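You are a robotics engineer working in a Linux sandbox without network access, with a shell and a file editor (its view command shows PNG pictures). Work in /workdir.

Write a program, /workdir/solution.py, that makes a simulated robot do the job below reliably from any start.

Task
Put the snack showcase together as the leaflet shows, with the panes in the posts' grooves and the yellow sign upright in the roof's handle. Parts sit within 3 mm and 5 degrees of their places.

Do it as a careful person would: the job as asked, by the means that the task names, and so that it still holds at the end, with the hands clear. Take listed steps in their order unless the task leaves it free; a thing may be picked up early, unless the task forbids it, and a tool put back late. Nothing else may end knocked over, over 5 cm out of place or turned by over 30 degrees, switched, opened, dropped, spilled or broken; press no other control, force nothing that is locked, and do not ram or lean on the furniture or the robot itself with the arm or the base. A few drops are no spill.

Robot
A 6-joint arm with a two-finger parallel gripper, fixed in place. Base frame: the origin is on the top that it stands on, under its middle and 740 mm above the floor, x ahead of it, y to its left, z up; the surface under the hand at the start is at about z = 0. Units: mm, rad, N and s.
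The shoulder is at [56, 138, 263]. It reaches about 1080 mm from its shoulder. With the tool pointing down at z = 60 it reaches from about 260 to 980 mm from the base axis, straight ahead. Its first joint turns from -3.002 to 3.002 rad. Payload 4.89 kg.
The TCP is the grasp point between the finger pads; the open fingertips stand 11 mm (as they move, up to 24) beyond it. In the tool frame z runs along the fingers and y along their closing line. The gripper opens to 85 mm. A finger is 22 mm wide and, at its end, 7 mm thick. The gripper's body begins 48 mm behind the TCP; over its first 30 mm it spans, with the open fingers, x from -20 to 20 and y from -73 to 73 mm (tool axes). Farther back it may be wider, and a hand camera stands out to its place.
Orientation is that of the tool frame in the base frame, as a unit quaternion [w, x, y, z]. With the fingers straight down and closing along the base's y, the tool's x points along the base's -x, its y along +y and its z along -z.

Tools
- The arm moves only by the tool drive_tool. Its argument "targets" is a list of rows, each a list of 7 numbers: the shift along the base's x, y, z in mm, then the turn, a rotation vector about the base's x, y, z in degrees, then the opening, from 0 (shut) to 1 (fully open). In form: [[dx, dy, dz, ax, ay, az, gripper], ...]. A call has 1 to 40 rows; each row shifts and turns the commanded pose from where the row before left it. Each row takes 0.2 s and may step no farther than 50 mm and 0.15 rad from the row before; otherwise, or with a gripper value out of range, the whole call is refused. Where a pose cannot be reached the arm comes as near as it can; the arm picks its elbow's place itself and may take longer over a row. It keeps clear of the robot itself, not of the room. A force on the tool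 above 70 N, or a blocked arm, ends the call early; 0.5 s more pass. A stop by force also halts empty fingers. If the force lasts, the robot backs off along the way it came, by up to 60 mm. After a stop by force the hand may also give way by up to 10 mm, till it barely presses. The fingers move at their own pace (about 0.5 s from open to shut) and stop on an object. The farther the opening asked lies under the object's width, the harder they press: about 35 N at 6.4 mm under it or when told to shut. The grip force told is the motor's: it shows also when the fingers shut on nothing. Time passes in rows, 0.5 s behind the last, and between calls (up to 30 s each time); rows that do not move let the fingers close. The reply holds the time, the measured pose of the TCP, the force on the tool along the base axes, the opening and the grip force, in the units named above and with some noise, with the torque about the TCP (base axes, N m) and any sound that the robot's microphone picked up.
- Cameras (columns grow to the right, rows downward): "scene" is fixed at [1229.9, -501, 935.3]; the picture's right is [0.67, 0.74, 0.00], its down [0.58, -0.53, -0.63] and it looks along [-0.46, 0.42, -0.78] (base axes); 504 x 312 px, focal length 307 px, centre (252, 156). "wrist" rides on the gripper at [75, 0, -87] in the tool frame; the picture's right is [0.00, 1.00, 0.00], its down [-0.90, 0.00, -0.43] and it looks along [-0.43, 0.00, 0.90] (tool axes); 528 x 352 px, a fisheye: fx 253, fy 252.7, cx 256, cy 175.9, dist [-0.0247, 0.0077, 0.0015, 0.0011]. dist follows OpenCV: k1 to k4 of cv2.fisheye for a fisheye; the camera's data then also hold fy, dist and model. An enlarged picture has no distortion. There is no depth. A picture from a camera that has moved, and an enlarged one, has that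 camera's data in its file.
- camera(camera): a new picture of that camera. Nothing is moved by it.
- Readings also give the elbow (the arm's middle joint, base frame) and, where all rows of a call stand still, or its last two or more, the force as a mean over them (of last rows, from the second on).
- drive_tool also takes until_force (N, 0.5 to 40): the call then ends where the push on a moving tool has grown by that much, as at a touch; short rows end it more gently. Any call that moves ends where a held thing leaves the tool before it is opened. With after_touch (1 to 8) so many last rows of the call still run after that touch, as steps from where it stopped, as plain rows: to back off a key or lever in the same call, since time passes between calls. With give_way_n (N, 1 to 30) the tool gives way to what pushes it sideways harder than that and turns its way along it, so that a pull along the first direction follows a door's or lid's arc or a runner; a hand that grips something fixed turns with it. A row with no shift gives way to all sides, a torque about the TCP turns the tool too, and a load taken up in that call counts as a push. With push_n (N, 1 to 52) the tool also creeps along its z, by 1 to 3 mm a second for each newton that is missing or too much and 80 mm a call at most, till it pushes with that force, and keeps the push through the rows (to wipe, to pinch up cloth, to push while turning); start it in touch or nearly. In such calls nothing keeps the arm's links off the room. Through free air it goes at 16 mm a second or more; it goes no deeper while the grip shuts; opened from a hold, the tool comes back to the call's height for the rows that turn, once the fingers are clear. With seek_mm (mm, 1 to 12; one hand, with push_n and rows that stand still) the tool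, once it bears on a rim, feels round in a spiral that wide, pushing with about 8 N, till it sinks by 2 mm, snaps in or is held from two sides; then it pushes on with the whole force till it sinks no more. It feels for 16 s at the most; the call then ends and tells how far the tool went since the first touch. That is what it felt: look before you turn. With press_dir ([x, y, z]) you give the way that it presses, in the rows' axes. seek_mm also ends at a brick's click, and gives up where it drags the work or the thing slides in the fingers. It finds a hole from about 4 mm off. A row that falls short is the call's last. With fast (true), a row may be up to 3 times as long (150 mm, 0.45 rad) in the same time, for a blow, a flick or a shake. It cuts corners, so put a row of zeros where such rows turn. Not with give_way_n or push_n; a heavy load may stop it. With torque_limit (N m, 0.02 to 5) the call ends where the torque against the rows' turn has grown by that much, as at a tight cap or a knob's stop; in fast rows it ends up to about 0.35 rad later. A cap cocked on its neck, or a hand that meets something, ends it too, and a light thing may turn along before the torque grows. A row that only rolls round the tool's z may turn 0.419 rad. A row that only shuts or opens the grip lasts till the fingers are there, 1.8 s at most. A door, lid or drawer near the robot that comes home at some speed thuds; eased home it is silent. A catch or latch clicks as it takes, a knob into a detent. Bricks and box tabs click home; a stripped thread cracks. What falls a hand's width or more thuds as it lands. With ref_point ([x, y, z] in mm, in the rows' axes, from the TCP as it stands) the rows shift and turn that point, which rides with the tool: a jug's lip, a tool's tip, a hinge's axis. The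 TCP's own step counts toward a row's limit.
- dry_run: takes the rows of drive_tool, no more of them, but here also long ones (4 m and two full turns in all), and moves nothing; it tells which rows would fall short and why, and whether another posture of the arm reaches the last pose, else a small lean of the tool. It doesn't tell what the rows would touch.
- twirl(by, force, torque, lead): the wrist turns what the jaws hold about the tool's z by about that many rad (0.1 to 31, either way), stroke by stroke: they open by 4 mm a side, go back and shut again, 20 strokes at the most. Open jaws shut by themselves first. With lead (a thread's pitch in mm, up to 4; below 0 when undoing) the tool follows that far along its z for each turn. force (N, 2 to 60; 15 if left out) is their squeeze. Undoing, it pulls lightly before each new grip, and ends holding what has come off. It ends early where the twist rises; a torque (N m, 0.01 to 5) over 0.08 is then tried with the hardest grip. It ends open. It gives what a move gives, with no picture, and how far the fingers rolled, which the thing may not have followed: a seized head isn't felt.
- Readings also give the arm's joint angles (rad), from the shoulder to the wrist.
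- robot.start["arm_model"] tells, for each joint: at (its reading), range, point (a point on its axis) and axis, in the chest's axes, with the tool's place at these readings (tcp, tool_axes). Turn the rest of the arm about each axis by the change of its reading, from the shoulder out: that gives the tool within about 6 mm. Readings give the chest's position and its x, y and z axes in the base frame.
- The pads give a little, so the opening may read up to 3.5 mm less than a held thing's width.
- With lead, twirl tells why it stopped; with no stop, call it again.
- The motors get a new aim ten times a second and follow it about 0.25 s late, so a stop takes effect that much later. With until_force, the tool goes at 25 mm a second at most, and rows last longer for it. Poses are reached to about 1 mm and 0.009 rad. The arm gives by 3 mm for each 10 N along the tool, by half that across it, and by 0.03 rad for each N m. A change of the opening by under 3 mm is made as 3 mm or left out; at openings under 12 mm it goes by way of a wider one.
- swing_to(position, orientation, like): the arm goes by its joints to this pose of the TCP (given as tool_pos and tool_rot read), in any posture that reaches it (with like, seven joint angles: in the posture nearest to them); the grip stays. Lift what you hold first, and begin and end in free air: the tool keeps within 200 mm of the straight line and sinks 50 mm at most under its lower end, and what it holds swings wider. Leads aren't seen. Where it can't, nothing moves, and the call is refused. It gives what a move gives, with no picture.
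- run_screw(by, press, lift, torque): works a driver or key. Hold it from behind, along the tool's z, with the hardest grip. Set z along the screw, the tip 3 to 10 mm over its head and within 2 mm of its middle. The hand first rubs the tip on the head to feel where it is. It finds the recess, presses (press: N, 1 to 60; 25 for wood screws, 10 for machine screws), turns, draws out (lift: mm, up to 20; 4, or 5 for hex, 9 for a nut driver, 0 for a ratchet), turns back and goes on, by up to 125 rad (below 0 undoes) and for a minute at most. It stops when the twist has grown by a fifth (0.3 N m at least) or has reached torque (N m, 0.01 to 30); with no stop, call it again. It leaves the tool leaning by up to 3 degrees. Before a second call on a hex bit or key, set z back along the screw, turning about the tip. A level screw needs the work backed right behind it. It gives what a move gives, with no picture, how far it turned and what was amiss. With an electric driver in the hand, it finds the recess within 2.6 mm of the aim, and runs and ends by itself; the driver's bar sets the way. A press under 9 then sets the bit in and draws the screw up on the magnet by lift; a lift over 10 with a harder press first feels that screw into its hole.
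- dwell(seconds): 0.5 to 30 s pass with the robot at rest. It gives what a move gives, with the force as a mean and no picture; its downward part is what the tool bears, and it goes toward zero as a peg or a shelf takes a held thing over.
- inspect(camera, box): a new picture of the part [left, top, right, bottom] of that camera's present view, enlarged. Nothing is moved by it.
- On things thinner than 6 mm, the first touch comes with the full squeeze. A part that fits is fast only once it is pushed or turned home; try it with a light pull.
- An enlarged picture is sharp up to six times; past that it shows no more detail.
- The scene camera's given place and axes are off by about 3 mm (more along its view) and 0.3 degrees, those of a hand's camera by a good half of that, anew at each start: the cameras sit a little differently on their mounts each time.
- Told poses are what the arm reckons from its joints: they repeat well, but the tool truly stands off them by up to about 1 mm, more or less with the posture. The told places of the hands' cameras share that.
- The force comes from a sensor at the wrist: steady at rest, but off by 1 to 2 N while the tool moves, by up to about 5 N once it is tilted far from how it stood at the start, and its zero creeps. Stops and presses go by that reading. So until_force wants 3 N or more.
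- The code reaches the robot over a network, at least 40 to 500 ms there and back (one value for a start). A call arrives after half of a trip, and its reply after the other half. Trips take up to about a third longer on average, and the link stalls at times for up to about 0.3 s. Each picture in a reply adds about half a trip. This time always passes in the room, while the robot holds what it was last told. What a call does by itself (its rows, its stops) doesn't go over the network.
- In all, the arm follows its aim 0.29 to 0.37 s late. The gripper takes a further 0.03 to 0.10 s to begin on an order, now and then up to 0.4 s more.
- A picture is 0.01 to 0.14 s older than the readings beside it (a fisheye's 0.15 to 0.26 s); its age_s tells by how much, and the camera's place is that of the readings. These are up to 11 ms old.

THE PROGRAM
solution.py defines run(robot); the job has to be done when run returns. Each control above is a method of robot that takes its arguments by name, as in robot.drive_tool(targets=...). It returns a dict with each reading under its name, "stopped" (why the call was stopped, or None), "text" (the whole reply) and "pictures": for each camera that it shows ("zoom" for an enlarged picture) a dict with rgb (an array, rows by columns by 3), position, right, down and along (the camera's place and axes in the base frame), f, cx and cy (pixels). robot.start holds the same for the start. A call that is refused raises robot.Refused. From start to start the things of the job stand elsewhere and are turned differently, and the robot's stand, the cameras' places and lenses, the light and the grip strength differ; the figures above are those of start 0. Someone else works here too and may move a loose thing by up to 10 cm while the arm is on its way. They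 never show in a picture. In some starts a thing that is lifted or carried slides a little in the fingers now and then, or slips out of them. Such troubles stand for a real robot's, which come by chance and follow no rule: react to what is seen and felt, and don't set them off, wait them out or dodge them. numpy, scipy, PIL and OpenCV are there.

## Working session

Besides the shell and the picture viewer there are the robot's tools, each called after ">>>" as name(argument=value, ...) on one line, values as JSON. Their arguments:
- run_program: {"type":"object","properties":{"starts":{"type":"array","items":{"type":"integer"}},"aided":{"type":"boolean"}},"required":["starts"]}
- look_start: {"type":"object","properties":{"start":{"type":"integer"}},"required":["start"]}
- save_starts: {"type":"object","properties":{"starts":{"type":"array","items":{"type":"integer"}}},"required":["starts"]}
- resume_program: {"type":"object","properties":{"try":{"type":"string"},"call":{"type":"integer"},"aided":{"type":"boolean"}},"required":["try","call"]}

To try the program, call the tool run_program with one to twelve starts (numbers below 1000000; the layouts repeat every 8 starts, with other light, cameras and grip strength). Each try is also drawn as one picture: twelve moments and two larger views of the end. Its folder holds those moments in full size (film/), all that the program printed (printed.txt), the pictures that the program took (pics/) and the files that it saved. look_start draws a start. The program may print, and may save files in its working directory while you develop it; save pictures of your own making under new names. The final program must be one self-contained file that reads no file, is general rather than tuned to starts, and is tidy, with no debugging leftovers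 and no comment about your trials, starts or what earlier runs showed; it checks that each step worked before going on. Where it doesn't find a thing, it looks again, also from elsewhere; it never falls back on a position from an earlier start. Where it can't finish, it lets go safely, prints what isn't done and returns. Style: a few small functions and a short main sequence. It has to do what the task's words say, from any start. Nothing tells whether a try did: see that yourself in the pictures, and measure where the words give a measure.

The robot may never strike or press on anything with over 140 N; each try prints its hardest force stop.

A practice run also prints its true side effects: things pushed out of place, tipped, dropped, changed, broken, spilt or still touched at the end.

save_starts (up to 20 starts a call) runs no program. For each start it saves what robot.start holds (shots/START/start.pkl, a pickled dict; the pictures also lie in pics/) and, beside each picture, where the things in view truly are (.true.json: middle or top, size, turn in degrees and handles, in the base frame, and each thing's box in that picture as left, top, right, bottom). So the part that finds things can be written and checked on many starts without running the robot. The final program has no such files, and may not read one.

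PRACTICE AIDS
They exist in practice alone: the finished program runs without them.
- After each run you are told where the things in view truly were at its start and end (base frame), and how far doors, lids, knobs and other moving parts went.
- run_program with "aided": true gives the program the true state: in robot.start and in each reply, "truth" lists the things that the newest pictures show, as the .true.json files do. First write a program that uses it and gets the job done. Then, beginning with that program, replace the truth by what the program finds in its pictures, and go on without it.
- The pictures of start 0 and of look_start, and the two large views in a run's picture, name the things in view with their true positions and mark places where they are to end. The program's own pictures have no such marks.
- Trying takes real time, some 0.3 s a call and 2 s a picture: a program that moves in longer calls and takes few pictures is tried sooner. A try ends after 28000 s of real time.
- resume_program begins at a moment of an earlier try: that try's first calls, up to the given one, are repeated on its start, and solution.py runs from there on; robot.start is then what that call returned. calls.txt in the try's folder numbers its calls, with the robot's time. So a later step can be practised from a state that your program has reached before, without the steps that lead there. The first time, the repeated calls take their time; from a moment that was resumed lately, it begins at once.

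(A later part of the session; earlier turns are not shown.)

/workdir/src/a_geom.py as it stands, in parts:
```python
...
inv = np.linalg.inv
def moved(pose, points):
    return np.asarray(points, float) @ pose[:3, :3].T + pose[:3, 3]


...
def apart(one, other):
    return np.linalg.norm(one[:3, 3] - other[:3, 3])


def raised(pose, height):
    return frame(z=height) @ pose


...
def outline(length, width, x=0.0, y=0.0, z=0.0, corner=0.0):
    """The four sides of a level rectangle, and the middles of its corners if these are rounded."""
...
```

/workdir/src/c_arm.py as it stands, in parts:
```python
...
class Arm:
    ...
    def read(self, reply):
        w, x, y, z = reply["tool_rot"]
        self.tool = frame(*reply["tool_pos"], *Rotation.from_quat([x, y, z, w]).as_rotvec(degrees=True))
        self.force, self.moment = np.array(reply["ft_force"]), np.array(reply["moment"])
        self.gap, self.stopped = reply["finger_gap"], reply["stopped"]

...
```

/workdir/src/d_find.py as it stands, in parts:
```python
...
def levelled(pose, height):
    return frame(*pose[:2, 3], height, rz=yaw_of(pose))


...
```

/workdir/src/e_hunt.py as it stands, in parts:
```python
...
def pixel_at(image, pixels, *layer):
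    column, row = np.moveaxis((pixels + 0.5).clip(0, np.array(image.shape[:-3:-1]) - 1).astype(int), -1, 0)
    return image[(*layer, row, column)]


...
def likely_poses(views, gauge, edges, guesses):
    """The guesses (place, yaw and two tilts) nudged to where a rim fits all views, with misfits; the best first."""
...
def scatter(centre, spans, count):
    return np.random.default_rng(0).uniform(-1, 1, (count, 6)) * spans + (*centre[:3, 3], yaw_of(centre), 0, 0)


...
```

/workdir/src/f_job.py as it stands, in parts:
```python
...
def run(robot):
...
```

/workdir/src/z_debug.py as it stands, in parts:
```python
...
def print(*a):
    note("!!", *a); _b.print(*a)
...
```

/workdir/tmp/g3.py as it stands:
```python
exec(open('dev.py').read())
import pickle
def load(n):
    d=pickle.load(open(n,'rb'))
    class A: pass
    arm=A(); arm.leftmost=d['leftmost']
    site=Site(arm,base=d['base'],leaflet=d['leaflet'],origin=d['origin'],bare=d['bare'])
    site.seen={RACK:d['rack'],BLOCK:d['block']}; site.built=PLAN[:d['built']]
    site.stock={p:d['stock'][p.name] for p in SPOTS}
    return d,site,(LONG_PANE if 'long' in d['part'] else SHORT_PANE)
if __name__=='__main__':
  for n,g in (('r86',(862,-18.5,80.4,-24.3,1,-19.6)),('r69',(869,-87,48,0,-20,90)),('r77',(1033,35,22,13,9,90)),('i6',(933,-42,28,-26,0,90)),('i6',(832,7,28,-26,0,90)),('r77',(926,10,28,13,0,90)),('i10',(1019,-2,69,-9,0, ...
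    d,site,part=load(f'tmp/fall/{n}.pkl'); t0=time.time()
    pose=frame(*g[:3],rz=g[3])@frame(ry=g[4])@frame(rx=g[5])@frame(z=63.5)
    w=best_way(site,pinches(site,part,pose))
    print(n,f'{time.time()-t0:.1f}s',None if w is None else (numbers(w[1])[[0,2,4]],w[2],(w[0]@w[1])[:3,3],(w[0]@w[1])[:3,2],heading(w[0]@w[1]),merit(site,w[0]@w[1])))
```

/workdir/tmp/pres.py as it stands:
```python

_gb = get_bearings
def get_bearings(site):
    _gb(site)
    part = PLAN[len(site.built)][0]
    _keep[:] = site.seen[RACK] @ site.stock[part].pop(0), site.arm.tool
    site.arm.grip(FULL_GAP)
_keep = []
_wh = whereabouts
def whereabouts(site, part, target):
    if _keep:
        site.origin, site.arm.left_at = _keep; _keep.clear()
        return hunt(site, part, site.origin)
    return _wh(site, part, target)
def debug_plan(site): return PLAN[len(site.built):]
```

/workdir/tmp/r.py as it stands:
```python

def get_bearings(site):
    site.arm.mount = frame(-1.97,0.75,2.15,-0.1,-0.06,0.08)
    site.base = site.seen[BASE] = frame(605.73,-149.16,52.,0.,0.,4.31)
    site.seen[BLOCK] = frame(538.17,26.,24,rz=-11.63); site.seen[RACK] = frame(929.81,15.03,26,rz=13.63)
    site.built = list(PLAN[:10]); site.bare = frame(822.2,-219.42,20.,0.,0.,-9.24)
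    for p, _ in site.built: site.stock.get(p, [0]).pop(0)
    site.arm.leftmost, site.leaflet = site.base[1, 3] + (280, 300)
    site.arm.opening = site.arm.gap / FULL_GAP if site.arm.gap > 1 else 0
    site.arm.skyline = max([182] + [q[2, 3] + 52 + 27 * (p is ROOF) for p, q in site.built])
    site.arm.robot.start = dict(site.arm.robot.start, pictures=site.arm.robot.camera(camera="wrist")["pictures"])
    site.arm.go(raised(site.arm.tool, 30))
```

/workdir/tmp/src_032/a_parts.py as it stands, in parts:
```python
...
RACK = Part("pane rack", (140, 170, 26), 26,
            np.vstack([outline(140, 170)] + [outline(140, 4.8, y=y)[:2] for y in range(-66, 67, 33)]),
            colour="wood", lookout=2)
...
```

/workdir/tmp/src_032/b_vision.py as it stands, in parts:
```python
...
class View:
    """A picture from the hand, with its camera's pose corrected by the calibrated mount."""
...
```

View /workdir/tmp/m.png

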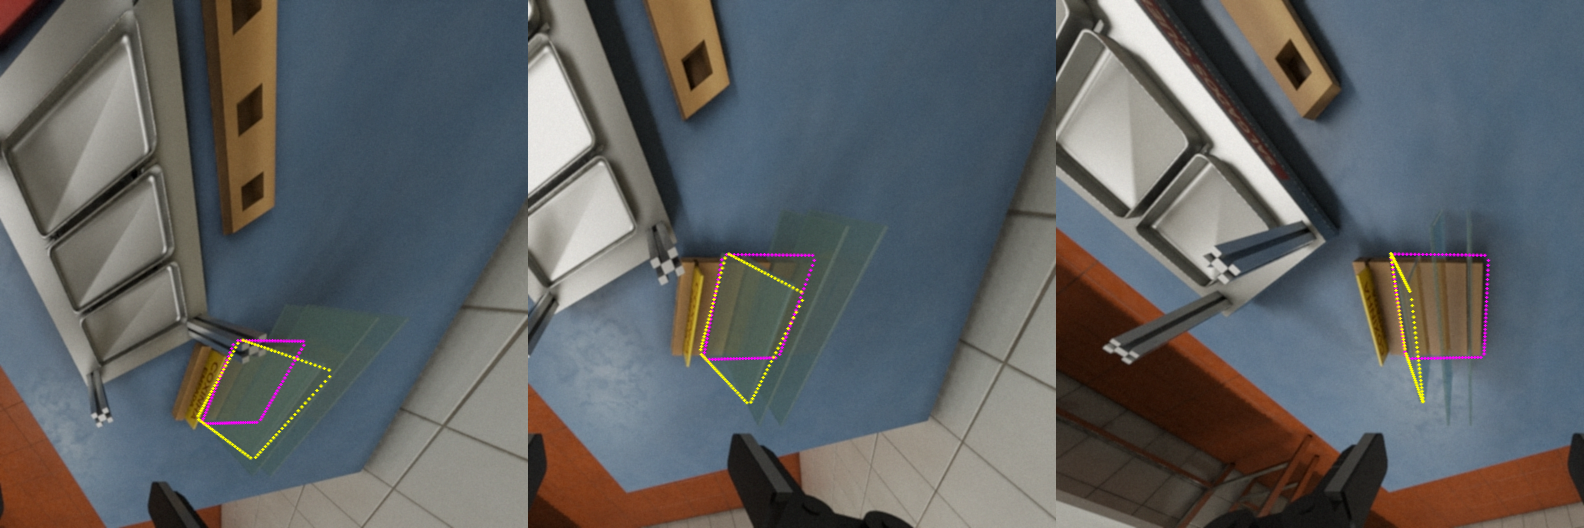

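```bash
cd /workdir; cat > tmp/g5.py <<'E'
exec(open('tmp/g3.py').read().split("if __name__")[0])
from multiprocessing import Pool
def gauge_for(W,CAP,BL):
  def tint_gauge(view):
    green = np.log(cv2.GaussianBlur(view.image, (0, 0), BL)) @ (-2*W, 2, -2*(1-W))
    def misfit(pixels, run, reach):
        inward = run[..., ::-1] * (1, -1) / (np.linalg.norm(run, axis=-1, keepdims=True) + 1e-9)
        inward *= reach * np.sign(np.sum(inward * (pixels.mean((1, 2), keepdims=True) - pixels), -1))[:, :, :1, None]
        return ((pixel_at(green, pixels - inward) - pixel_at(green, pixels + inward))/CAP).clip(-1,1)
    return misfit
  return tint_gauge
def job(a):
    n,g=a
    d,site,part=load(f'tmp/fall/{n}.pkl')
    views=[View(l,d['mount'],gap) for l,gap in d['views']]
    centre=levelled(site.origin,55); face_rim = outline(*part.size[::2])[..., [0, 2, 1]]
    guesses = np.vstack([scatter(centre, (150, 150, 50, 25, 20, 90), 70000), scatter(raised(centre, 22), (70, 60, 10, 3, 6, 20), 50000)])
    others = [site.seen[RACK] @ spot for kind in PANES for spot in site.stock[kind]]
    others += [site.base @ place for kind, place in site.built if kind in PANES]
    T=[t for t in d['truth'] if t['name']==d['part'] and t['centre'][0]>800 and all(abs(moved(inv(o),t['centre'])[1])>8 or t['tilt']>10 for o in others[:4])][0]
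    out=[];kept=[]
    for pose, misfit in likely_poses(views, gauge_for(*g) if g else tint_gauge, face_rim, guesses):
        rim = moved(pose, face_rim)
        if rim[..., 2].min() > -8 and all(np.abs(moved(inv(other), rim)[..., 1]).max() > 17 for other in others):
            if len(kept)<2 and all(apart(pose,k)>25 for k in kept):
                kept.append(pose); e=-moved(inv(pose),T['centre'])
                out.append(f"{e.round(0)} t{np.degrees(np.arcsin(abs(pose[2,1]))):.0f}/{T['tilt']} {misfit:.2f}")
    return f"{n:5s}"+' | '.join(out)
if __name__=='__main__':
  for g in eval(sys.argv[1]):
    print('==',g)
    with Pool(2) as p: print('\n'.join(p.map(job,[(f[9:-4],g) for f in sorted(glob.glob('tmp/fall/*.pkl')) if len(sys.argv)<3 or re.match(sys.argv[2],f[9:])])))
E
python3 tmp/g5.py "[None,(0.56,0.03,0.8),(0.65,0.03,0.8)]"
```

```text
== None
i1   [-1. -3.  9.] t1/4 -0.66 | [-79.  -2.   8.] t3/4 -0.56
i10  [-51.  50.  -4.] t11/4 -0.54 | [125. -13.  32.] t79/4 -0.52
i4   [ 1. 20.  8.] t15/2 -0.68 | [-45.  86.  29.] t18/2 -0.54
i6   [-1.  8. -1.] t89/90 -0.96 | [-21. -23.   4.] t82/90 -0.62
i9   [-5. -2.  6.] t2/3 -0.72 | [-4. 50. 18.] t15/3 -0.70
n69  [ 0. -1. -1.] t69/90 -0.95 | [ 82. 138.  50.] t9/90 -0.63
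n69b [2. 3. 1.] t88/90 -0.89 | [ -3. -28.   9.] t68/90 -0.60
n86  [ -3. -54. -47.] t83/18 -0.80 | [-3.  0.  4.] t22/18 -0.78
r69  [ 1.  1. -2.] t69/90 -0.94 | [ 7. 28.  1.] t84/90 -0.54
r77  [-6. -7. -1.] t78/90 -1.00 | [ 10. -14.   2.] t84/90 -0.91
r86  [-0.  1.  1.] t19/18 -0.84 | [ -6. -50. -31.] t76/18 -0.60
== (0.56, 0.03, 0.8)
i1   [ 1. -0.  4.] t3/4 -0.87 | [ -2.  -0. -33.] t53/4 -0.29
i10  [ 4. -1.  4.] t2/4 -0.83 | [ 9. -3. 29.] t3/4 -0.53
i4   [ 1. -0.  9.] t2/2 -0.82 | [  9. -20.  -9.] t24/2 -0.63
i6   [-10. -20. -12.] t86/90 -0.54 | [-54.  27.  78.] t20/90 -0.47
i9   [2. 0. 6.] t5/3 -0.71 | [  0. -16. -19.] t20/3 -0.65
n69  [-0. -0. -4.] t69/90 -0.94
n69b [ 5. -7.  2.] t87/90 -0.70 | [-100.  -91.   -0.] t33/90 -0.49
n86  [ -1.  -9. -14.] t49/18 -0.61 | [39. 49. -7.] t13/18 -0.60
r69  [ 2. -2.  2.] t69/90 -0.94 | [ 79. 140.  49.] t12/90 -0.48
r77  [-1.  2. -3.] t78/90 -0.82 | [-17.  21.  -1.] t76/90 -0.62
r86  [0. 1. 0.] t17/18 -0.75 | [ 11.  15. -19.] t16/18 -0.55
== (0.65, 0.03, 0.8)
i1   [1. 1. 6.] t3/4 -0.86
i10  [0. 0. 5.] t4/4 -0.89 | [ 9. -1. 29.] t4/4 -0.66
i4   [ 2.  0. 15.] t3/2 -0.83 | [-73.   2.  21.] t3/2 -0.57
i6   [-67.  33.  68.] t21/90 -0.49 | [-1.  2. 18.] t70/90 -0.49
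i9   [ 2. -2.  9.] t2/3 -0.81 | [-68. -19.   0.] t17/3 -0.54
n69  [-0.  2. -3.] t69/90 -0.85 | [  6. -25.   3.] t73/90 -0.52
n69b [ -1.  26. -10.] t88/90 -0.46 | [ 49. 131.  55.] t19/90 -0.43
n86  [ 48.  49. -12.] t12/18 -0.69 | [ 15.  47. -11.] t13/18 -0.63
r69  [-0. -5.  4.] t67/90 -0.91 | [  5. -42.  -3.] t74/90 -0.57
r77  [5. 3. 3.] t80/90 -0.89 | [-12. -16.  -3.] t78/90 -0.70
r86  [ 0.  2. -7.] t18/18 -0.78 | [ 29.  14. -25.] t22/18 -0.50
```

```bash
cd /workdir; python3 - <<'E'
s=open('tmp/g5.py').read()
s=s.replace("def gauge_for(W,CAP,BL):\n  def tint_gauge(view):","_old=tint_gauge\ndef gauge_for(W,CAP,BL,MIX=0):\n  def tint_gauge(view):\n    old=_old(view)")
s=s.replace("/CAP).clip(-1,1)\n","/CAP).clip(-1,1)*(1-MIX)+(MIX*old(pixels,run,reach) if MIX else 0)\n")
open('tmp/g5.py','w').write(s)
E
python3 tmp/g5.py "[(0.5,0.03,0.8),(0.5,0.02,1.0),(0.6,0.03,0.8,0.4)]"
```

```text
== (0.5, 0.03, 0.8)
i1   [-0. -0.  1.] t3/4 -0.88 | [ 1.  2. 31.] t4/4 -0.67
i10  [4. 0. 3.] t3/4 -0.82 | [ -3.   4. -59.] t71/4 -0.56
i4   [ 0.  3. 17.] t5/2 -0.80 | [  7. -19. -14.] t25/2 -0.69
i6   [-12. -14.  -9.] t81/90 -0.61 | [-11.  -6.  28.] t78/90 -0.59
i9   [ -1. -19.  15.] t18/3 -0.71 | [  2. -16. -17.] t20/3 -0.67
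n69  [ 2. -0.  1.] t70/90 -0.87 | [ 77. 166.   7.] t5/90 -0.69
n69b [ 3. -2.  1.] t89/90 -0.90 | [172. -18. 184.] t82/90 -0.60
n86  [  4.   3. -32.] t51/18 -0.61 | [ 12. -76.  -1.] t81/18 -0.60
r69  [ 1. -2.  2.] t68/90 -0.91 | [ 72. 143.  64.] t11/90 -0.53
r77  [ 3. -2.  3.] t81/90 -0.68 | [-11. -20.  -3.] t74/90 -0.63
r86  [-0.  0.  6.] t17/18 -0.73 | [ -2.   0. -30.] t49/18 -0.67
== (0.5, 0.02, 1.0)
i1   [-1. -1.  2.] t2/4 -0.91 | [62. -2. 16.] t12/4 -0.56
i10  [ 4. -2. -9.] t3/4 -0.85 | [-1.  2. 16.] t5/4 -0.81
i4   [ 2.  3. 17.] t5/2 -0.87 | [  7. -19. -15.] t25/2 -0.73
i6   [-11.  18.   8.] t85/90 -0.65 | [-12.  14. -16.] t80/90 -0.65
i9   [  1. -19.  13.] t18/3 -0.74 | [ 2.  2. -3.] t5/3 -0.70
n69  [ 2. -0. -3.] t70/90 -0.89 | [ 80. 162.   8.] t6/90 -0.77
n69b [ -2. -15.   1.] t84/90 -0.74 | [ 182.    8. -185.] t82/90 -0.68
n86  [  7.  17. -10.] t66/18 -0.71 | [ 11. -76.   7.] t87/18 -0.69
r69  [ 1. -1.  1.] t68/90 -0.94 | [ 70. 142.  70.] t11/90 -0.60
r77  [ 5.  4. -8.] t80/90 -0.71 | [-48. -31.  20.] t75/90 -0.66
r86  [-1.  0.  4.] t17/18 -0.78 | [  0.  10. -43.] t47/18 -0.73
== (0.6, 0.03, 0.8, 0.4)
i1   [ 1. -2.  7.] t2/4 -0.71 | [-4. -1. 38.] t5/4 -0.45
i10  [-1. -1. 11.] t3/4 -0.68 | [77. 45. 16.] t71/4 -0.46
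i4   [ 1. -1. 12.] t2/2 -0.77 | [-50.  75.  37.] t23/2 -0.53
i6   [-0.  3. -2.] t89/90 -0.69 | [-54.  21.  89.] t21/90 -0.44
i9   [ 2. -2.  9.] t2/3 -0.68 | [-6. 50. 17.] t16/3 -0.51
n69  [-0.  2. -3.] t68/90 -0.93
n69b [ 2.  4. -1.] t89/90 -0.76 | [ 2. 28. -8.] t77/90 -0.47
n86  [ 1. -0. -5.] t18/18 -0.69 | [ 1. -1. 30.] t23/18 -0.55
r69  [ 1.  0. -3.] t69/90 -0.93 | [13. 34. -3.] t85/90 -0.47
r77  [4. 2. 3.] t81/90 -0.91 | [-13. -17.   3.] t77/90 -0.76
r86  [-0.  0.  3.] t18/18 -0.77 | [ 24.  13. -21.] t20/18 -0.43
```

```bash
cd /workdir && ls && wc -l src/*.py && cat build.sh mkres.sh
```

```text
__pycache__
build.sh
dev.py
devtools.py
ev.py
lg.py
lib_explore.py
mkres.sh
mont.py
pics
res.py
runs
shots
solution.py
src
src_v018
st.py
start0
sub.py
tmp
   79 src/a_geom.py
   95 src/a_parts.py
  205 src/b_vision.py
  156 src/c_arm.py
  212 src/d_find.py
  144 src/e_hunt.py
  428 src/f_job.py
   50 src/z_debug.py
 1369 total
#!/bin/bash
cd /workdir; cat src/a_geom.py src/a_parts.py src/b_vision.py src/c_arm.py src/d_find.py src/e_hunt.py src/f_job.py > solution.py
[ "$1" = final ] || cat src/z_debug.py >> solution.py
[ -n "$2" ] && cat $2 >> solution.py
python3 -m py_compile solution.py
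#!/bin/bash
cd /workdir; python3 res.py $1 $2; cat tmp/r.py tmp/pres.py $3 > tmp/x3.py; ./build.sh dev tmp/x3.py
```

```bash
cd /workdir && cat src/a_geom.py src/a_parts.py src/b_vision.py
```

```text
"""Builds the snack showcase in the leaflet's order: pan, trays, posts, panes, roof, sign.

Poses are 4x4 matrices in the robot's base frame (mm, degrees). A part's own frame lies in the
middle of its top, x along its length and z up.
"""
from contextlib import suppress
from dataclasses import dataclass, field
from itertools import product

import cv2
import numpy as np
from scipy.ndimage import gaussian_filter1d, map_coordinates, maximum_filter1d
from scipy.optimize import least_squares
from scipy.spatial.transform import Rotation


class Trouble(Exception):
    """A step did not work, and may be tried again."""


class Stuck(Exception):
    """The job cannot go on."""


# ---------------------------------------------------------------- poses

def frame(x=0.0, y=0.0, z=0.0, rx=0.0, ry=0.0, rz=0.0):
    pose = np.eye(4)
    pose[:3, :3] = Rotation.from_rotvec([rx, ry, rz], degrees=True).as_matrix()
    pose[:3, 3] = x, y, z
    return pose


inv = np.linalg.inv


def moved(pose, points):
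    return np.asarray(points, float) @ pose[:3, :3].T + pose[:3, 3]


def turn_of(pose):
    return Rotation.from_matrix(pose[:3, :3]).as_rotvec(degrees=True)


def numbers(pose):
    return np.r_[pose[:3, 3], turn_of(pose)]


def yaw_of(pose):
    return np.degrees(np.arctan2(-pose[0, 1], pose[1, 1]))


def tilt_of(pose):
    return np.degrees(np.arccos(np.clip(pose[2, 2], -1, 1)))


def apart(one, other):
    return np.linalg.norm(one[:3, 3] - other[:3, 3])


def raised(pose, height):
    return frame(z=height) @ pose


def hand(x=0.0, y=0.0, z=0.0, yaw=0.0, lean=0.0):
    """The tool pointing down, its camera on the -x side; a lean swings the fingers toward +x."""
    return frame(x, y, z, rz=yaw) @ frame(ry=180.0 - lean)


def outline(length, width, x=0.0, y=0.0, z=0.0, corner=0.0):
    """The four sides of a level rectangle, and the middles of its corners if these are rounded."""
    a, b = length / 2, width / 2
    sides = [[(-a + corner, s * b, 0), (a - corner, s * b, 0)] for s in (-1, 1)]
    sides += [[(s * a, -b + corner, 0), (s * a, b - corner, 0)] for s in (-1, 1)]
    sides += [[(s * (a - 0.55 * corner), t * (b - 0.05 * corner), 0), (s * (a - 0.05 * corner), t * (b - 0.55 * corner), 0)]
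              for s in (-1, 1) for t in (-1, 1) if corner]
    return np.array(sides) + (x, y, z)


# ---------------------------------------------------------------- the robot and the parts

CAMERA = frame(75, 0, -86.7, ry=-25.47) @ frame(rz=90)
FULL_GAP = 85.3
FOLDED, STRETCHED = 160.0, 806.0         # the least and the greatest span from shoulder to wrist
ELBOW_ROOM = 190.0                       # how far the elbow may swing out toward the wall on the left
PLATE_FRONT, PLATE_SIDE = 150.0, -215.0  # the robot's own foot plate overhangs the table up to here
PLATE_TOP = 100.0
LEAFLET_END = 620.0                      # the leaflet stands on the left, between the robot and this x


@dataclass(eq=False)
class Part:
    name: str
    size: tuple
    rests: float                # the height of its own frame where it waits
    edges: np.ndarray           # seen from above
    close_edges: np.ndarray = None    # seen once the hand is at it, if they are others
    spacing: float = 4.0        # of the points at which the edges are checked from close by
    colour: str = ""
    lookout: int = 0            # where the search for it begins
    turns: tuple = (0, 180)     # about its z, after which it is the same
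    grasps: tuple = ()          # poses of the tool in the part's frame
    gap: float = FULL_GAP       # the opening with which the fingers come and go
    sinks: float = 0.0          # how far it goes down past the first edge that it can meet
    play: float = 28.0          # how much higher than reckoned it may be felt to stand on its seat

    def __post_init__(self):
        self.close_edges = self.edges if self.close_edges is None else self.close_edges
        self.corners = np.vstack([outline(*self.size[:2], z=z)[:2] for z in (0, -self.size[2])]).reshape(-1, 3)

    def same_poses(self, pose):
        return [pose @ frame(rz=turn) for turn in self.turns]


def upright(xs, ys, top, bottom):
    return np.array([[(x, y, top), (x, y, bottom)] for x in xs for y in ys], float)


def pane(name, length):
    return Part(name, (length, 4, 127), 133, outline(length, 4)[:2],
                grasps=(hand(z=-15, lean=15), hand(-30, z=-5, lean=22), hand(z=-10, yaw=180, lean=-38)),
                gap=16, sinks=130)


SOCKETS = [(x, y) for y in (-80, 80) for x in (130, -130)]
FINGERS = np.array([edge for y in (-42.6, 42.6) for edge in (
    [(-11, y, -24), (-11, y, 6)], [(-8, y, 10.4), (8, y, 10.4)], [(11, y * 1.02, 10.4), (11, y * 1.16, 10.4)])])
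HAND = np.vstack([outline(40, 146, z=-48), outline(30, 50, 80, z=-65), outline(80, 80, z=-120), outline(90, 90, z=-200)])

BASE = Part("base", (293.7, 193.7, 52), 52,
            np.vstack([outline(293.7, 193.7), outline(196.4, 96.8)] + [outline(20.9, 20.9, *at) for at in SOCKETS]),
            colour="steel", lookout=1)
BLOCK = Part("post block", (230, 44, 24), 24, outline(230, 44), colour="wood", lookout=1)
RACK = Part("pane rack", (140, 170, 26), 26,
            np.vstack([outline(140, 170)] + [outline(140, 4.8, y=y)[:2] for y in range(-66, 67, 33)]),
            colour="wood", lookout=2)
PAN = Part("water pan", (190, 90, 28), 28, outline(190, 90, z=-6, corner=8),
           colour="steel", grasps=(hand(5, 0, 4, lean=-20), hand(5, 0, 4, lean=-30)), gap=30, sinks=30)
TRAY_RIM = outline(71, 129, z=-0.8, corner=8)
TRAY = Part("tray", (72, 130, 20), 20, TRAY_RIM, np.vstack([TRAY_RIM, outline(70.4, 110, z=-17.9)[2:3]]),
            colour="steel", lookout=2, gap=20, sinks=5, play=1.9,
            grasps=tuple(hand(0, y, z, lean=lean) for y in (-63.5, 63.5) for z, lean in ((11, 0), (13.5, 20))))
POST = Part("post", (20, 20, 160), 164,
            np.vstack([outline(8, 8), upright([-10], (-10, 10), -40, -160), outline(20, 20, z=-160)[2:3]]
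                      + [outline(6, 6, x, y) for x in (-7, 7) for y in (-7, 7)]),
            spacing=1.5, turns=(0, 90, -90, 180), gap=40, sinks=30,
            grasps=(hand(z=-22), hand(-18, z=-15, lean=50), hand(18.5, z=-15, lean=-55)))
LYING_POST = Part("post", (157.5, 20, 20), 20, np.vstack([outline(157.5, 20), outline(95, 5)[:2]]), turns=(0,), gap=40,
                  grasps=tuple(hand(x, 0, 8, yaw) for x in (0, -20, 20, -40, 40, -60, 60) for yaw in (0, 180)))
POST_IN_LYING = frame(78.75, 0, -10, ry=90)
SHORT_PANE, LONG_PANE = PANES = pane("short pane", 150), pane("long pane", 250)
SIGN = Part("sign", (130, 3, 60), 66, np.vstack([outline(130, 3), upright((-65, 65), [-1.5], 0, -40)]),
            np.vstack([outline(130, 3), upright([-65], (-1.5, 1.5), 0, -60), outline(130, 3, z=-60)[2:3]]),
            spacing=0.25, turns=(0,),
            grasps=(hand(-10, z=-8), hand(z=-3, lean=20), hand(z=-8, yaw=180), hand(z=-6, yaw=180, lean=-35)),
            gap=16, sinks=14, play=12)
ROOF = Part("roof", (292, 192, 13), 13, np.vstack([outline(292, 192), outline(70, 22, z=24)]),
            colour="red", grasps=(hand(4, 0, 29, lean=-20),), gap=46, sinks=8, play=2.5)
SHEETS = (*PANES, SIGN)
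HOLDERS = {POST: BLOCK, SHORT_PANE: RACK, LONG_PANE: RACK, SIGN: RACK}
SPOTS = {POST: [frame(x, 0, 140) for x in (90, 30, -30, -90)], SIGN: [frame(0, -66, 40)],
         SHORT_PANE: [frame(0, y, 107) for y in (-33, 0)], LONG_PANE: [frame(0, y, 107) for y in (33, 66)]}
TRAY_TOPS = 72.0

# Each part with its place in the base's frame.
PLAN = [(PAN, frame(z=-2)),
        *[(TRAY, frame(x, 0, 20)) for x in (0, -79, 79)],
        *[(POST, frame(x, y, 130)) for x, y in SOCKETS],
        *[(SHORT_PANE, frame(x, 0, 127, rz=90)) for x in (-130, 130)],
        *[(LONG_PANE, frame(0, y, 127)) for y in (80, -80)],
        (ROOF, frame(z=133)),
        (SIGN, frame(z=206))]


# ---------------------------------------------------------------- fitting edge models to pictures

class View:
    """A picture from the hand, with its camera's pose corrected by the calibrated mount."""

    def __init__(self, picture, mount, gap, tool=None):
        told = np.eye(4)
        told[:3] = np.column_stack([picture[key] for key in ("right", "down", "along", "position")])
        self.lens, self.tool = picture, told @ inv(CAMERA) if tool is None else tool
        self.camera, self.hidden = self.tool @ CAMERA @ mount, gripper_boxes(self.tool, gap)
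        self.image = cv2.GaussianBlur(np.sqrt(picture["rgb"].astype(np.float32) + 8) * 16, (0, 0), 0.6)

    def project(self, points):
        return project(self.lens, self.camera, points)

    def sample(self, pixels):
        flat = pixels.reshape(len(pixels), -1, 2).astype(np.float32)
        colours = cv2.remap(self.image, flat, None, cv2.INTER_LINEAR, borderMode=cv2.BORDER_REPLICATE)
        return colours.reshape(*pixels.shape[:-1], 3)

    def shows(self, points, boxes=()):
        """Which points lie inside the picture and behind none of the boxes (pose, low, high)."""
        pixels = self.project(points)
        seen = np.all((pixels > 3) & (pixels < np.array(self.image.shape[1::-1]) - 4), -1)
        for pose, low, high in [*self.hidden, *boxes]:
            eye, ends = moved(inv(pose), self.camera[:3, 3]), moved(inv(pose), points.reshape(-1, 3))
            cuts = (np.array([low, high]) - eye)[:, None] / (ends - eye + 1e-9)
            seen &= (cuts.min(0).max(-1).clip(0) > cuts.max(0).min(-1).clip(None, 1)).reshape(seen.shape)
        return seen


def project(lens, camera, points):
    x, y, z = np.moveaxis(moved(inv(camera), points), -1, 0)
    if "dist" in lens:
        off_axis = np.maximum(np.hypot(x, y), 1e-9)
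        angle = np.arctan2(off_axis, z)
        scale = angle * np.polyval([*lens["dist"][::-1], 1.0], angle ** 2) / off_axis
    else:
        scale = 1 / np.maximum(z, 1e-3)
    return np.stack([lens["f"] * x * scale + lens["cx"], lens.get("fy", lens["f"]) * y * scale + lens["cy"]], -1) - 0.5


def gripper_boxes(tool, gap):
    """What of the hand itself can stand in the camera's way."""
    tip, inner = fingertip(gap) + 1, gap / 2 - 1
    boxes = [(tool, (-40, -75, -120), (21, 75, -46))]
    knuckle = np.linspace((inner + 28, tip - 43), (68, -54), 4)
    for side in (tool, tool @ frame(rz=180)):
        boxes += [(side, (-12, inner, -60), (12, inner + 10, tip)),
                  (side, (-12, inner, -60), (12, inner + 19, tip - 12)),
                  (side, (-20, max(inner - 22, min(inner, 10)), -60), (20, inner + 20, tip - 42))]
        boxes += [(side, (-14, inner, -60), (14, y, z)) for y, z in knuckle]
    return boxes


def fingertip(gap):
    """How far the fingertips stand beyond the TCP."""
    return np.sqrt(57.15 ** 2 - (gap / 2 - 5.4) ** 2) - 33.0


def dots(edges, spacing):
    """Points along the edges, the stretch of edge that each stands for, and that edge's index."""
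    points, stretches, owners = [], [], []
    for index, (a, b) in enumerate(edges):
        count = int(np.clip(np.linalg.norm(b - a) / spacing, 2, 24))
        points.append(a + np.outer((np.arange(count) + 1) / (count + 1), b - a))
        stretches.append(np.tile((b - a) / (count + 1), (count, 1)))
        owners += [index] * count
    return np.vstack(points), np.vstack(stretches), np.array(owners)


class Probe:
    """The contrast across a model's edges in one view, as far to each side as `spans` can move them."""
    STEP = 0.5

    def __init__(self, view, edges, pose, spans, boxes=(), spacing=5.0):
        points, stretches, owners = dots(edges, spacing)
        seen = view.shows(moved(pose, points), boxes)
        if seen.sum() < 4:
            raise Trouble("too little of it is in view")
        self.view, self.points, self.owners = view, points[seen], owners[seen]
        self.pixels = view.project(moved(pose, self.points))
        along = (view.project(moved(pose, self.points + stretches[seen] / 100)) - self.pixels) * 100
        length = np.linalg.norm(along, axis=1, keepdims=True) + 1e-9
        self.normals = along[:, ::-1] * (1, -1) / length
        self.slopes = np.stack([self.offsets(pose @ frame(*step)) * 100 for step in np.eye(6) / 100], -1)
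        self.reach = int(min((np.abs(self.slopes) @ spans).max(), 120)) + 8
        across = np.arange(-self.reach, self.reach + 0.1, self.STEP)
        strip = (self.pixels[:, None, None] + across[:, None, None] * self.normals[:, None, None]
                 + np.linspace(-0.5, 0.5, 15)[:, None] * (along / length * length.clip(4, 24))[:, None, None])
        change = gaussian_filter1d(view.sample(strip).mean(2), 1.2, axis=1, order=1) / self.STEP
        self.contrast = np.linalg.norm(change, axis=-1)
        self.grain = np.clip(np.percentile(self.contrast, 30), 0.3, 1.2)

    def offsets(self, pose):
        return np.sum((self.view.project(moved(pose, self.points)) - self.pixels) * self.normals, -1)

    def votes(self, steps, blur):
        """How well the edges are backed after each of these small steps of the pose."""
        strength = self.contrast / (self.contrast + 8 * self.grain)
        strength = maximum_filter1d(strength, 2 * int(blur / self.STEP) + 1, axis=1)
        total = np.zeros(len(steps))
        for row, slope in zip(strength, self.slopes):
            total += row.take(((steps @ slope + self.reach) / self.STEP + 0.5).astype(int), mode="clip")
        return total

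    def peaks(self, width):
        """The offset of the best edge near each point, and whether there is one."""
        c = self.contrast
        across = np.arange(1, c.shape[1] - 1) * self.STEP - self.reach
        tops = (c[:, 1:-1] >= c[:, :-2]) & (c[:, 1:-1] > c[:, 2:]) & (c[:, 1:-1] > 3 * self.grain)
        worth = tops * c[:, 1:-1] * np.exp(-0.5 * (across / width) ** 2)
        best, rows = worth.argmax(1), np.arange(len(c))
        left, middle, right = (c[rows, best + k] for k in range(3))
        fine = 0.5 * (left - right) / np.minimum(left - 2 * middle + right, -1e-6)
        return across[best] + fine.clip(-1, 1) * self.STEP, tops[rows, best] & (np.abs(across[best]) < 2.5 * width)


def search(views, edges, pose, spans, **options):
    """The best pose on a grid of steps within `spans`, and that grid's pitch."""
    probes = [Probe(view, edges, pose, spans, **options) for view in views]
    gains = np.sqrt(np.mean(np.vstack([p.slopes for p in probes]) ** 2, 0))
    pitch = 0.8
    while np.prod(2 * np.ceil(spans * gains / pitch) + 1) > 60000:
        pitch *= 1.15
    counts = np.ceil(spans * gains / pitch).astype(int)
    axes = [np.linspace(-span, span, 2 * count + 1) for span, count in zip(spans, counts)]
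    steps = np.stack(np.meshgrid(*axes), -1).reshape(-1, 6)
    best = steps[np.argmax(sum(p.votes(steps, 0.6 * pitch) for p in probes) - 0.3 * steps ** 2 @ (spans + 1e-3) ** -2)]
    return pose @ frame(*best), spans / np.maximum(counts, 1)


def fit(views, edges, pose, spans, slack=0.0, **options):
    """The pose near `pose` at which the edges match the views, and the share of them that do.

    `spans` (x, y, z, rx, ry, rz) are searched; `slack` is given only to the final adjustment.
    """
    spans = np.array(spans, float)
    pose, pitch = search(views, edges, pose, spans, **options)
    pose, _ = search(views, edges, pose, np.minimum(spans, 2.5 * pitch), **options)
    prior, total = 1 / np.maximum(spans + slack, 1e-4) ** 2, np.zeros(6)
    for width in (2.0, 1.5, 1.2, 1.0):
        probes = [Probe(view, edges, pose, np.zeros(6), **options) for view in views]
        offsets, found = np.hstack([p.peaks(width) for p in probes])
        slopes, step = np.vstack([p.slopes for p in probes]), np.zeros(6)
        for _ in range(4):
            weights = found / (1 + ((offsets - slopes @ step) / (0.5 * width)) ** 2)
            step = np.linalg.solve((slopes.T * weights) @ slopes + np.diag(prior),
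                                   (slopes.T * weights) @ offsets - prior * total)
        pose, total = pose @ frame(*step), total + step
    return pose, np.mean(found * (np.abs(offsets - slopes @ step) < 1.2))


# ---------------------------------------------------------------- spotting things by colour

CELL = 3.0
MAP_X, MAP_Y = np.meshgrid(np.arange(60, 1300, CELL), np.arange(-520, 400, CELL))


def colour_maps(view, height):
    """The view laid flat on a level plane, as maps of how well each cell fits each material."""
    points = np.stack([MAP_X, MAP_Y, np.full_like(MAP_X, height)], -1)
    seen = view.shows(points)
    r, g, b = np.moveaxis(2 * np.log(cv2.GaussianBlur(view.sample(view.project(points)), (0, 0), 0.7)), -1, 0)
    warm, green = r - b, g - (r + b) / 2
    table = seen & (warm <= np.percentile(warm[seen], 30)) if seen.any() else ~seen
    warm, green = warm - np.median(warm[table]), green - np.median(green[table])

    def over(value, low, high):
        return np.clip((value - low) / (high - low), 0, 1).astype(np.float32) * seen

    thing = over(warm, 0.2, 0.33)
    return {"thing": thing + np.float32(0.5) * ~seen,
            "steel": thing * over(warm, 0.85, 0.7) * over(abs(green), 0.11, 0.07),
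            "wood": thing * over(green, 0.0, 0.04) * np.maximum(over(warm, 0.65, 0.8), over(green, 0.04, 0.08)),
            "red": thing * over(green, -0.05, -0.1)}


def spot(view, part):
    """Level poses at which a patch of the part's colour and size lies in the view, the best first."""
    maps, (length, width) = colour_maps(view, part.rests), part.size[:2]
    rows, columns = MAP_X.shape
    side = int(np.hypot(rows, columns))

    def box(image, margin):
        size = [2 * int(round((extent / 2 + margin) / CELL - 0.5)) + 1 for extent in (length, width)]
        return cv2.boxFilter(image, -1, size, normalize=False), size[0] * size[1]

    yaws, scores = np.arange(-90, 90, 4.0), []
    for yaw in yaws:
        turn = cv2.getRotationMatrix2D((columns / 2, rows / 2), yaw, 1)
        turn[:, 2] += (side - columns) / 2, (side - rows) / 2
        own, thing = (cv2.warpAffine(maps[key], turn, (side, side), borderValue=0.5 * (key == "thing"))
                      for key in (part.colour, "wood" if part.colour == "wood" else "thing"))
        (inside, cells), (near, few), (far, many) = box(own, -2), box(thing, 5), box(thing, 14)
        score = inside / cells - (far - near) / (many - few)
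        scores.append(cv2.warpAffine(score, turn, (columns, rows), flags=cv2.WARP_INVERSE_MAP))
    best, turns, found = np.max(scores, 0), np.argmax(scores, 0), []
    while best.max() > 0.45 and len(found) < 6:
        cell = np.unravel_index(best.argmax(), best.shape)
        found.append((best[cell], frame(MAP_X[cell], MAP_Y[cell], part.rests, rz=yaws[turns[cell]])))
        best[np.hypot(MAP_X - MAP_X[cell], MAP_Y - MAP_Y[cell]) < 0.9 * min(length, width) + 10] = 0
    return found
```

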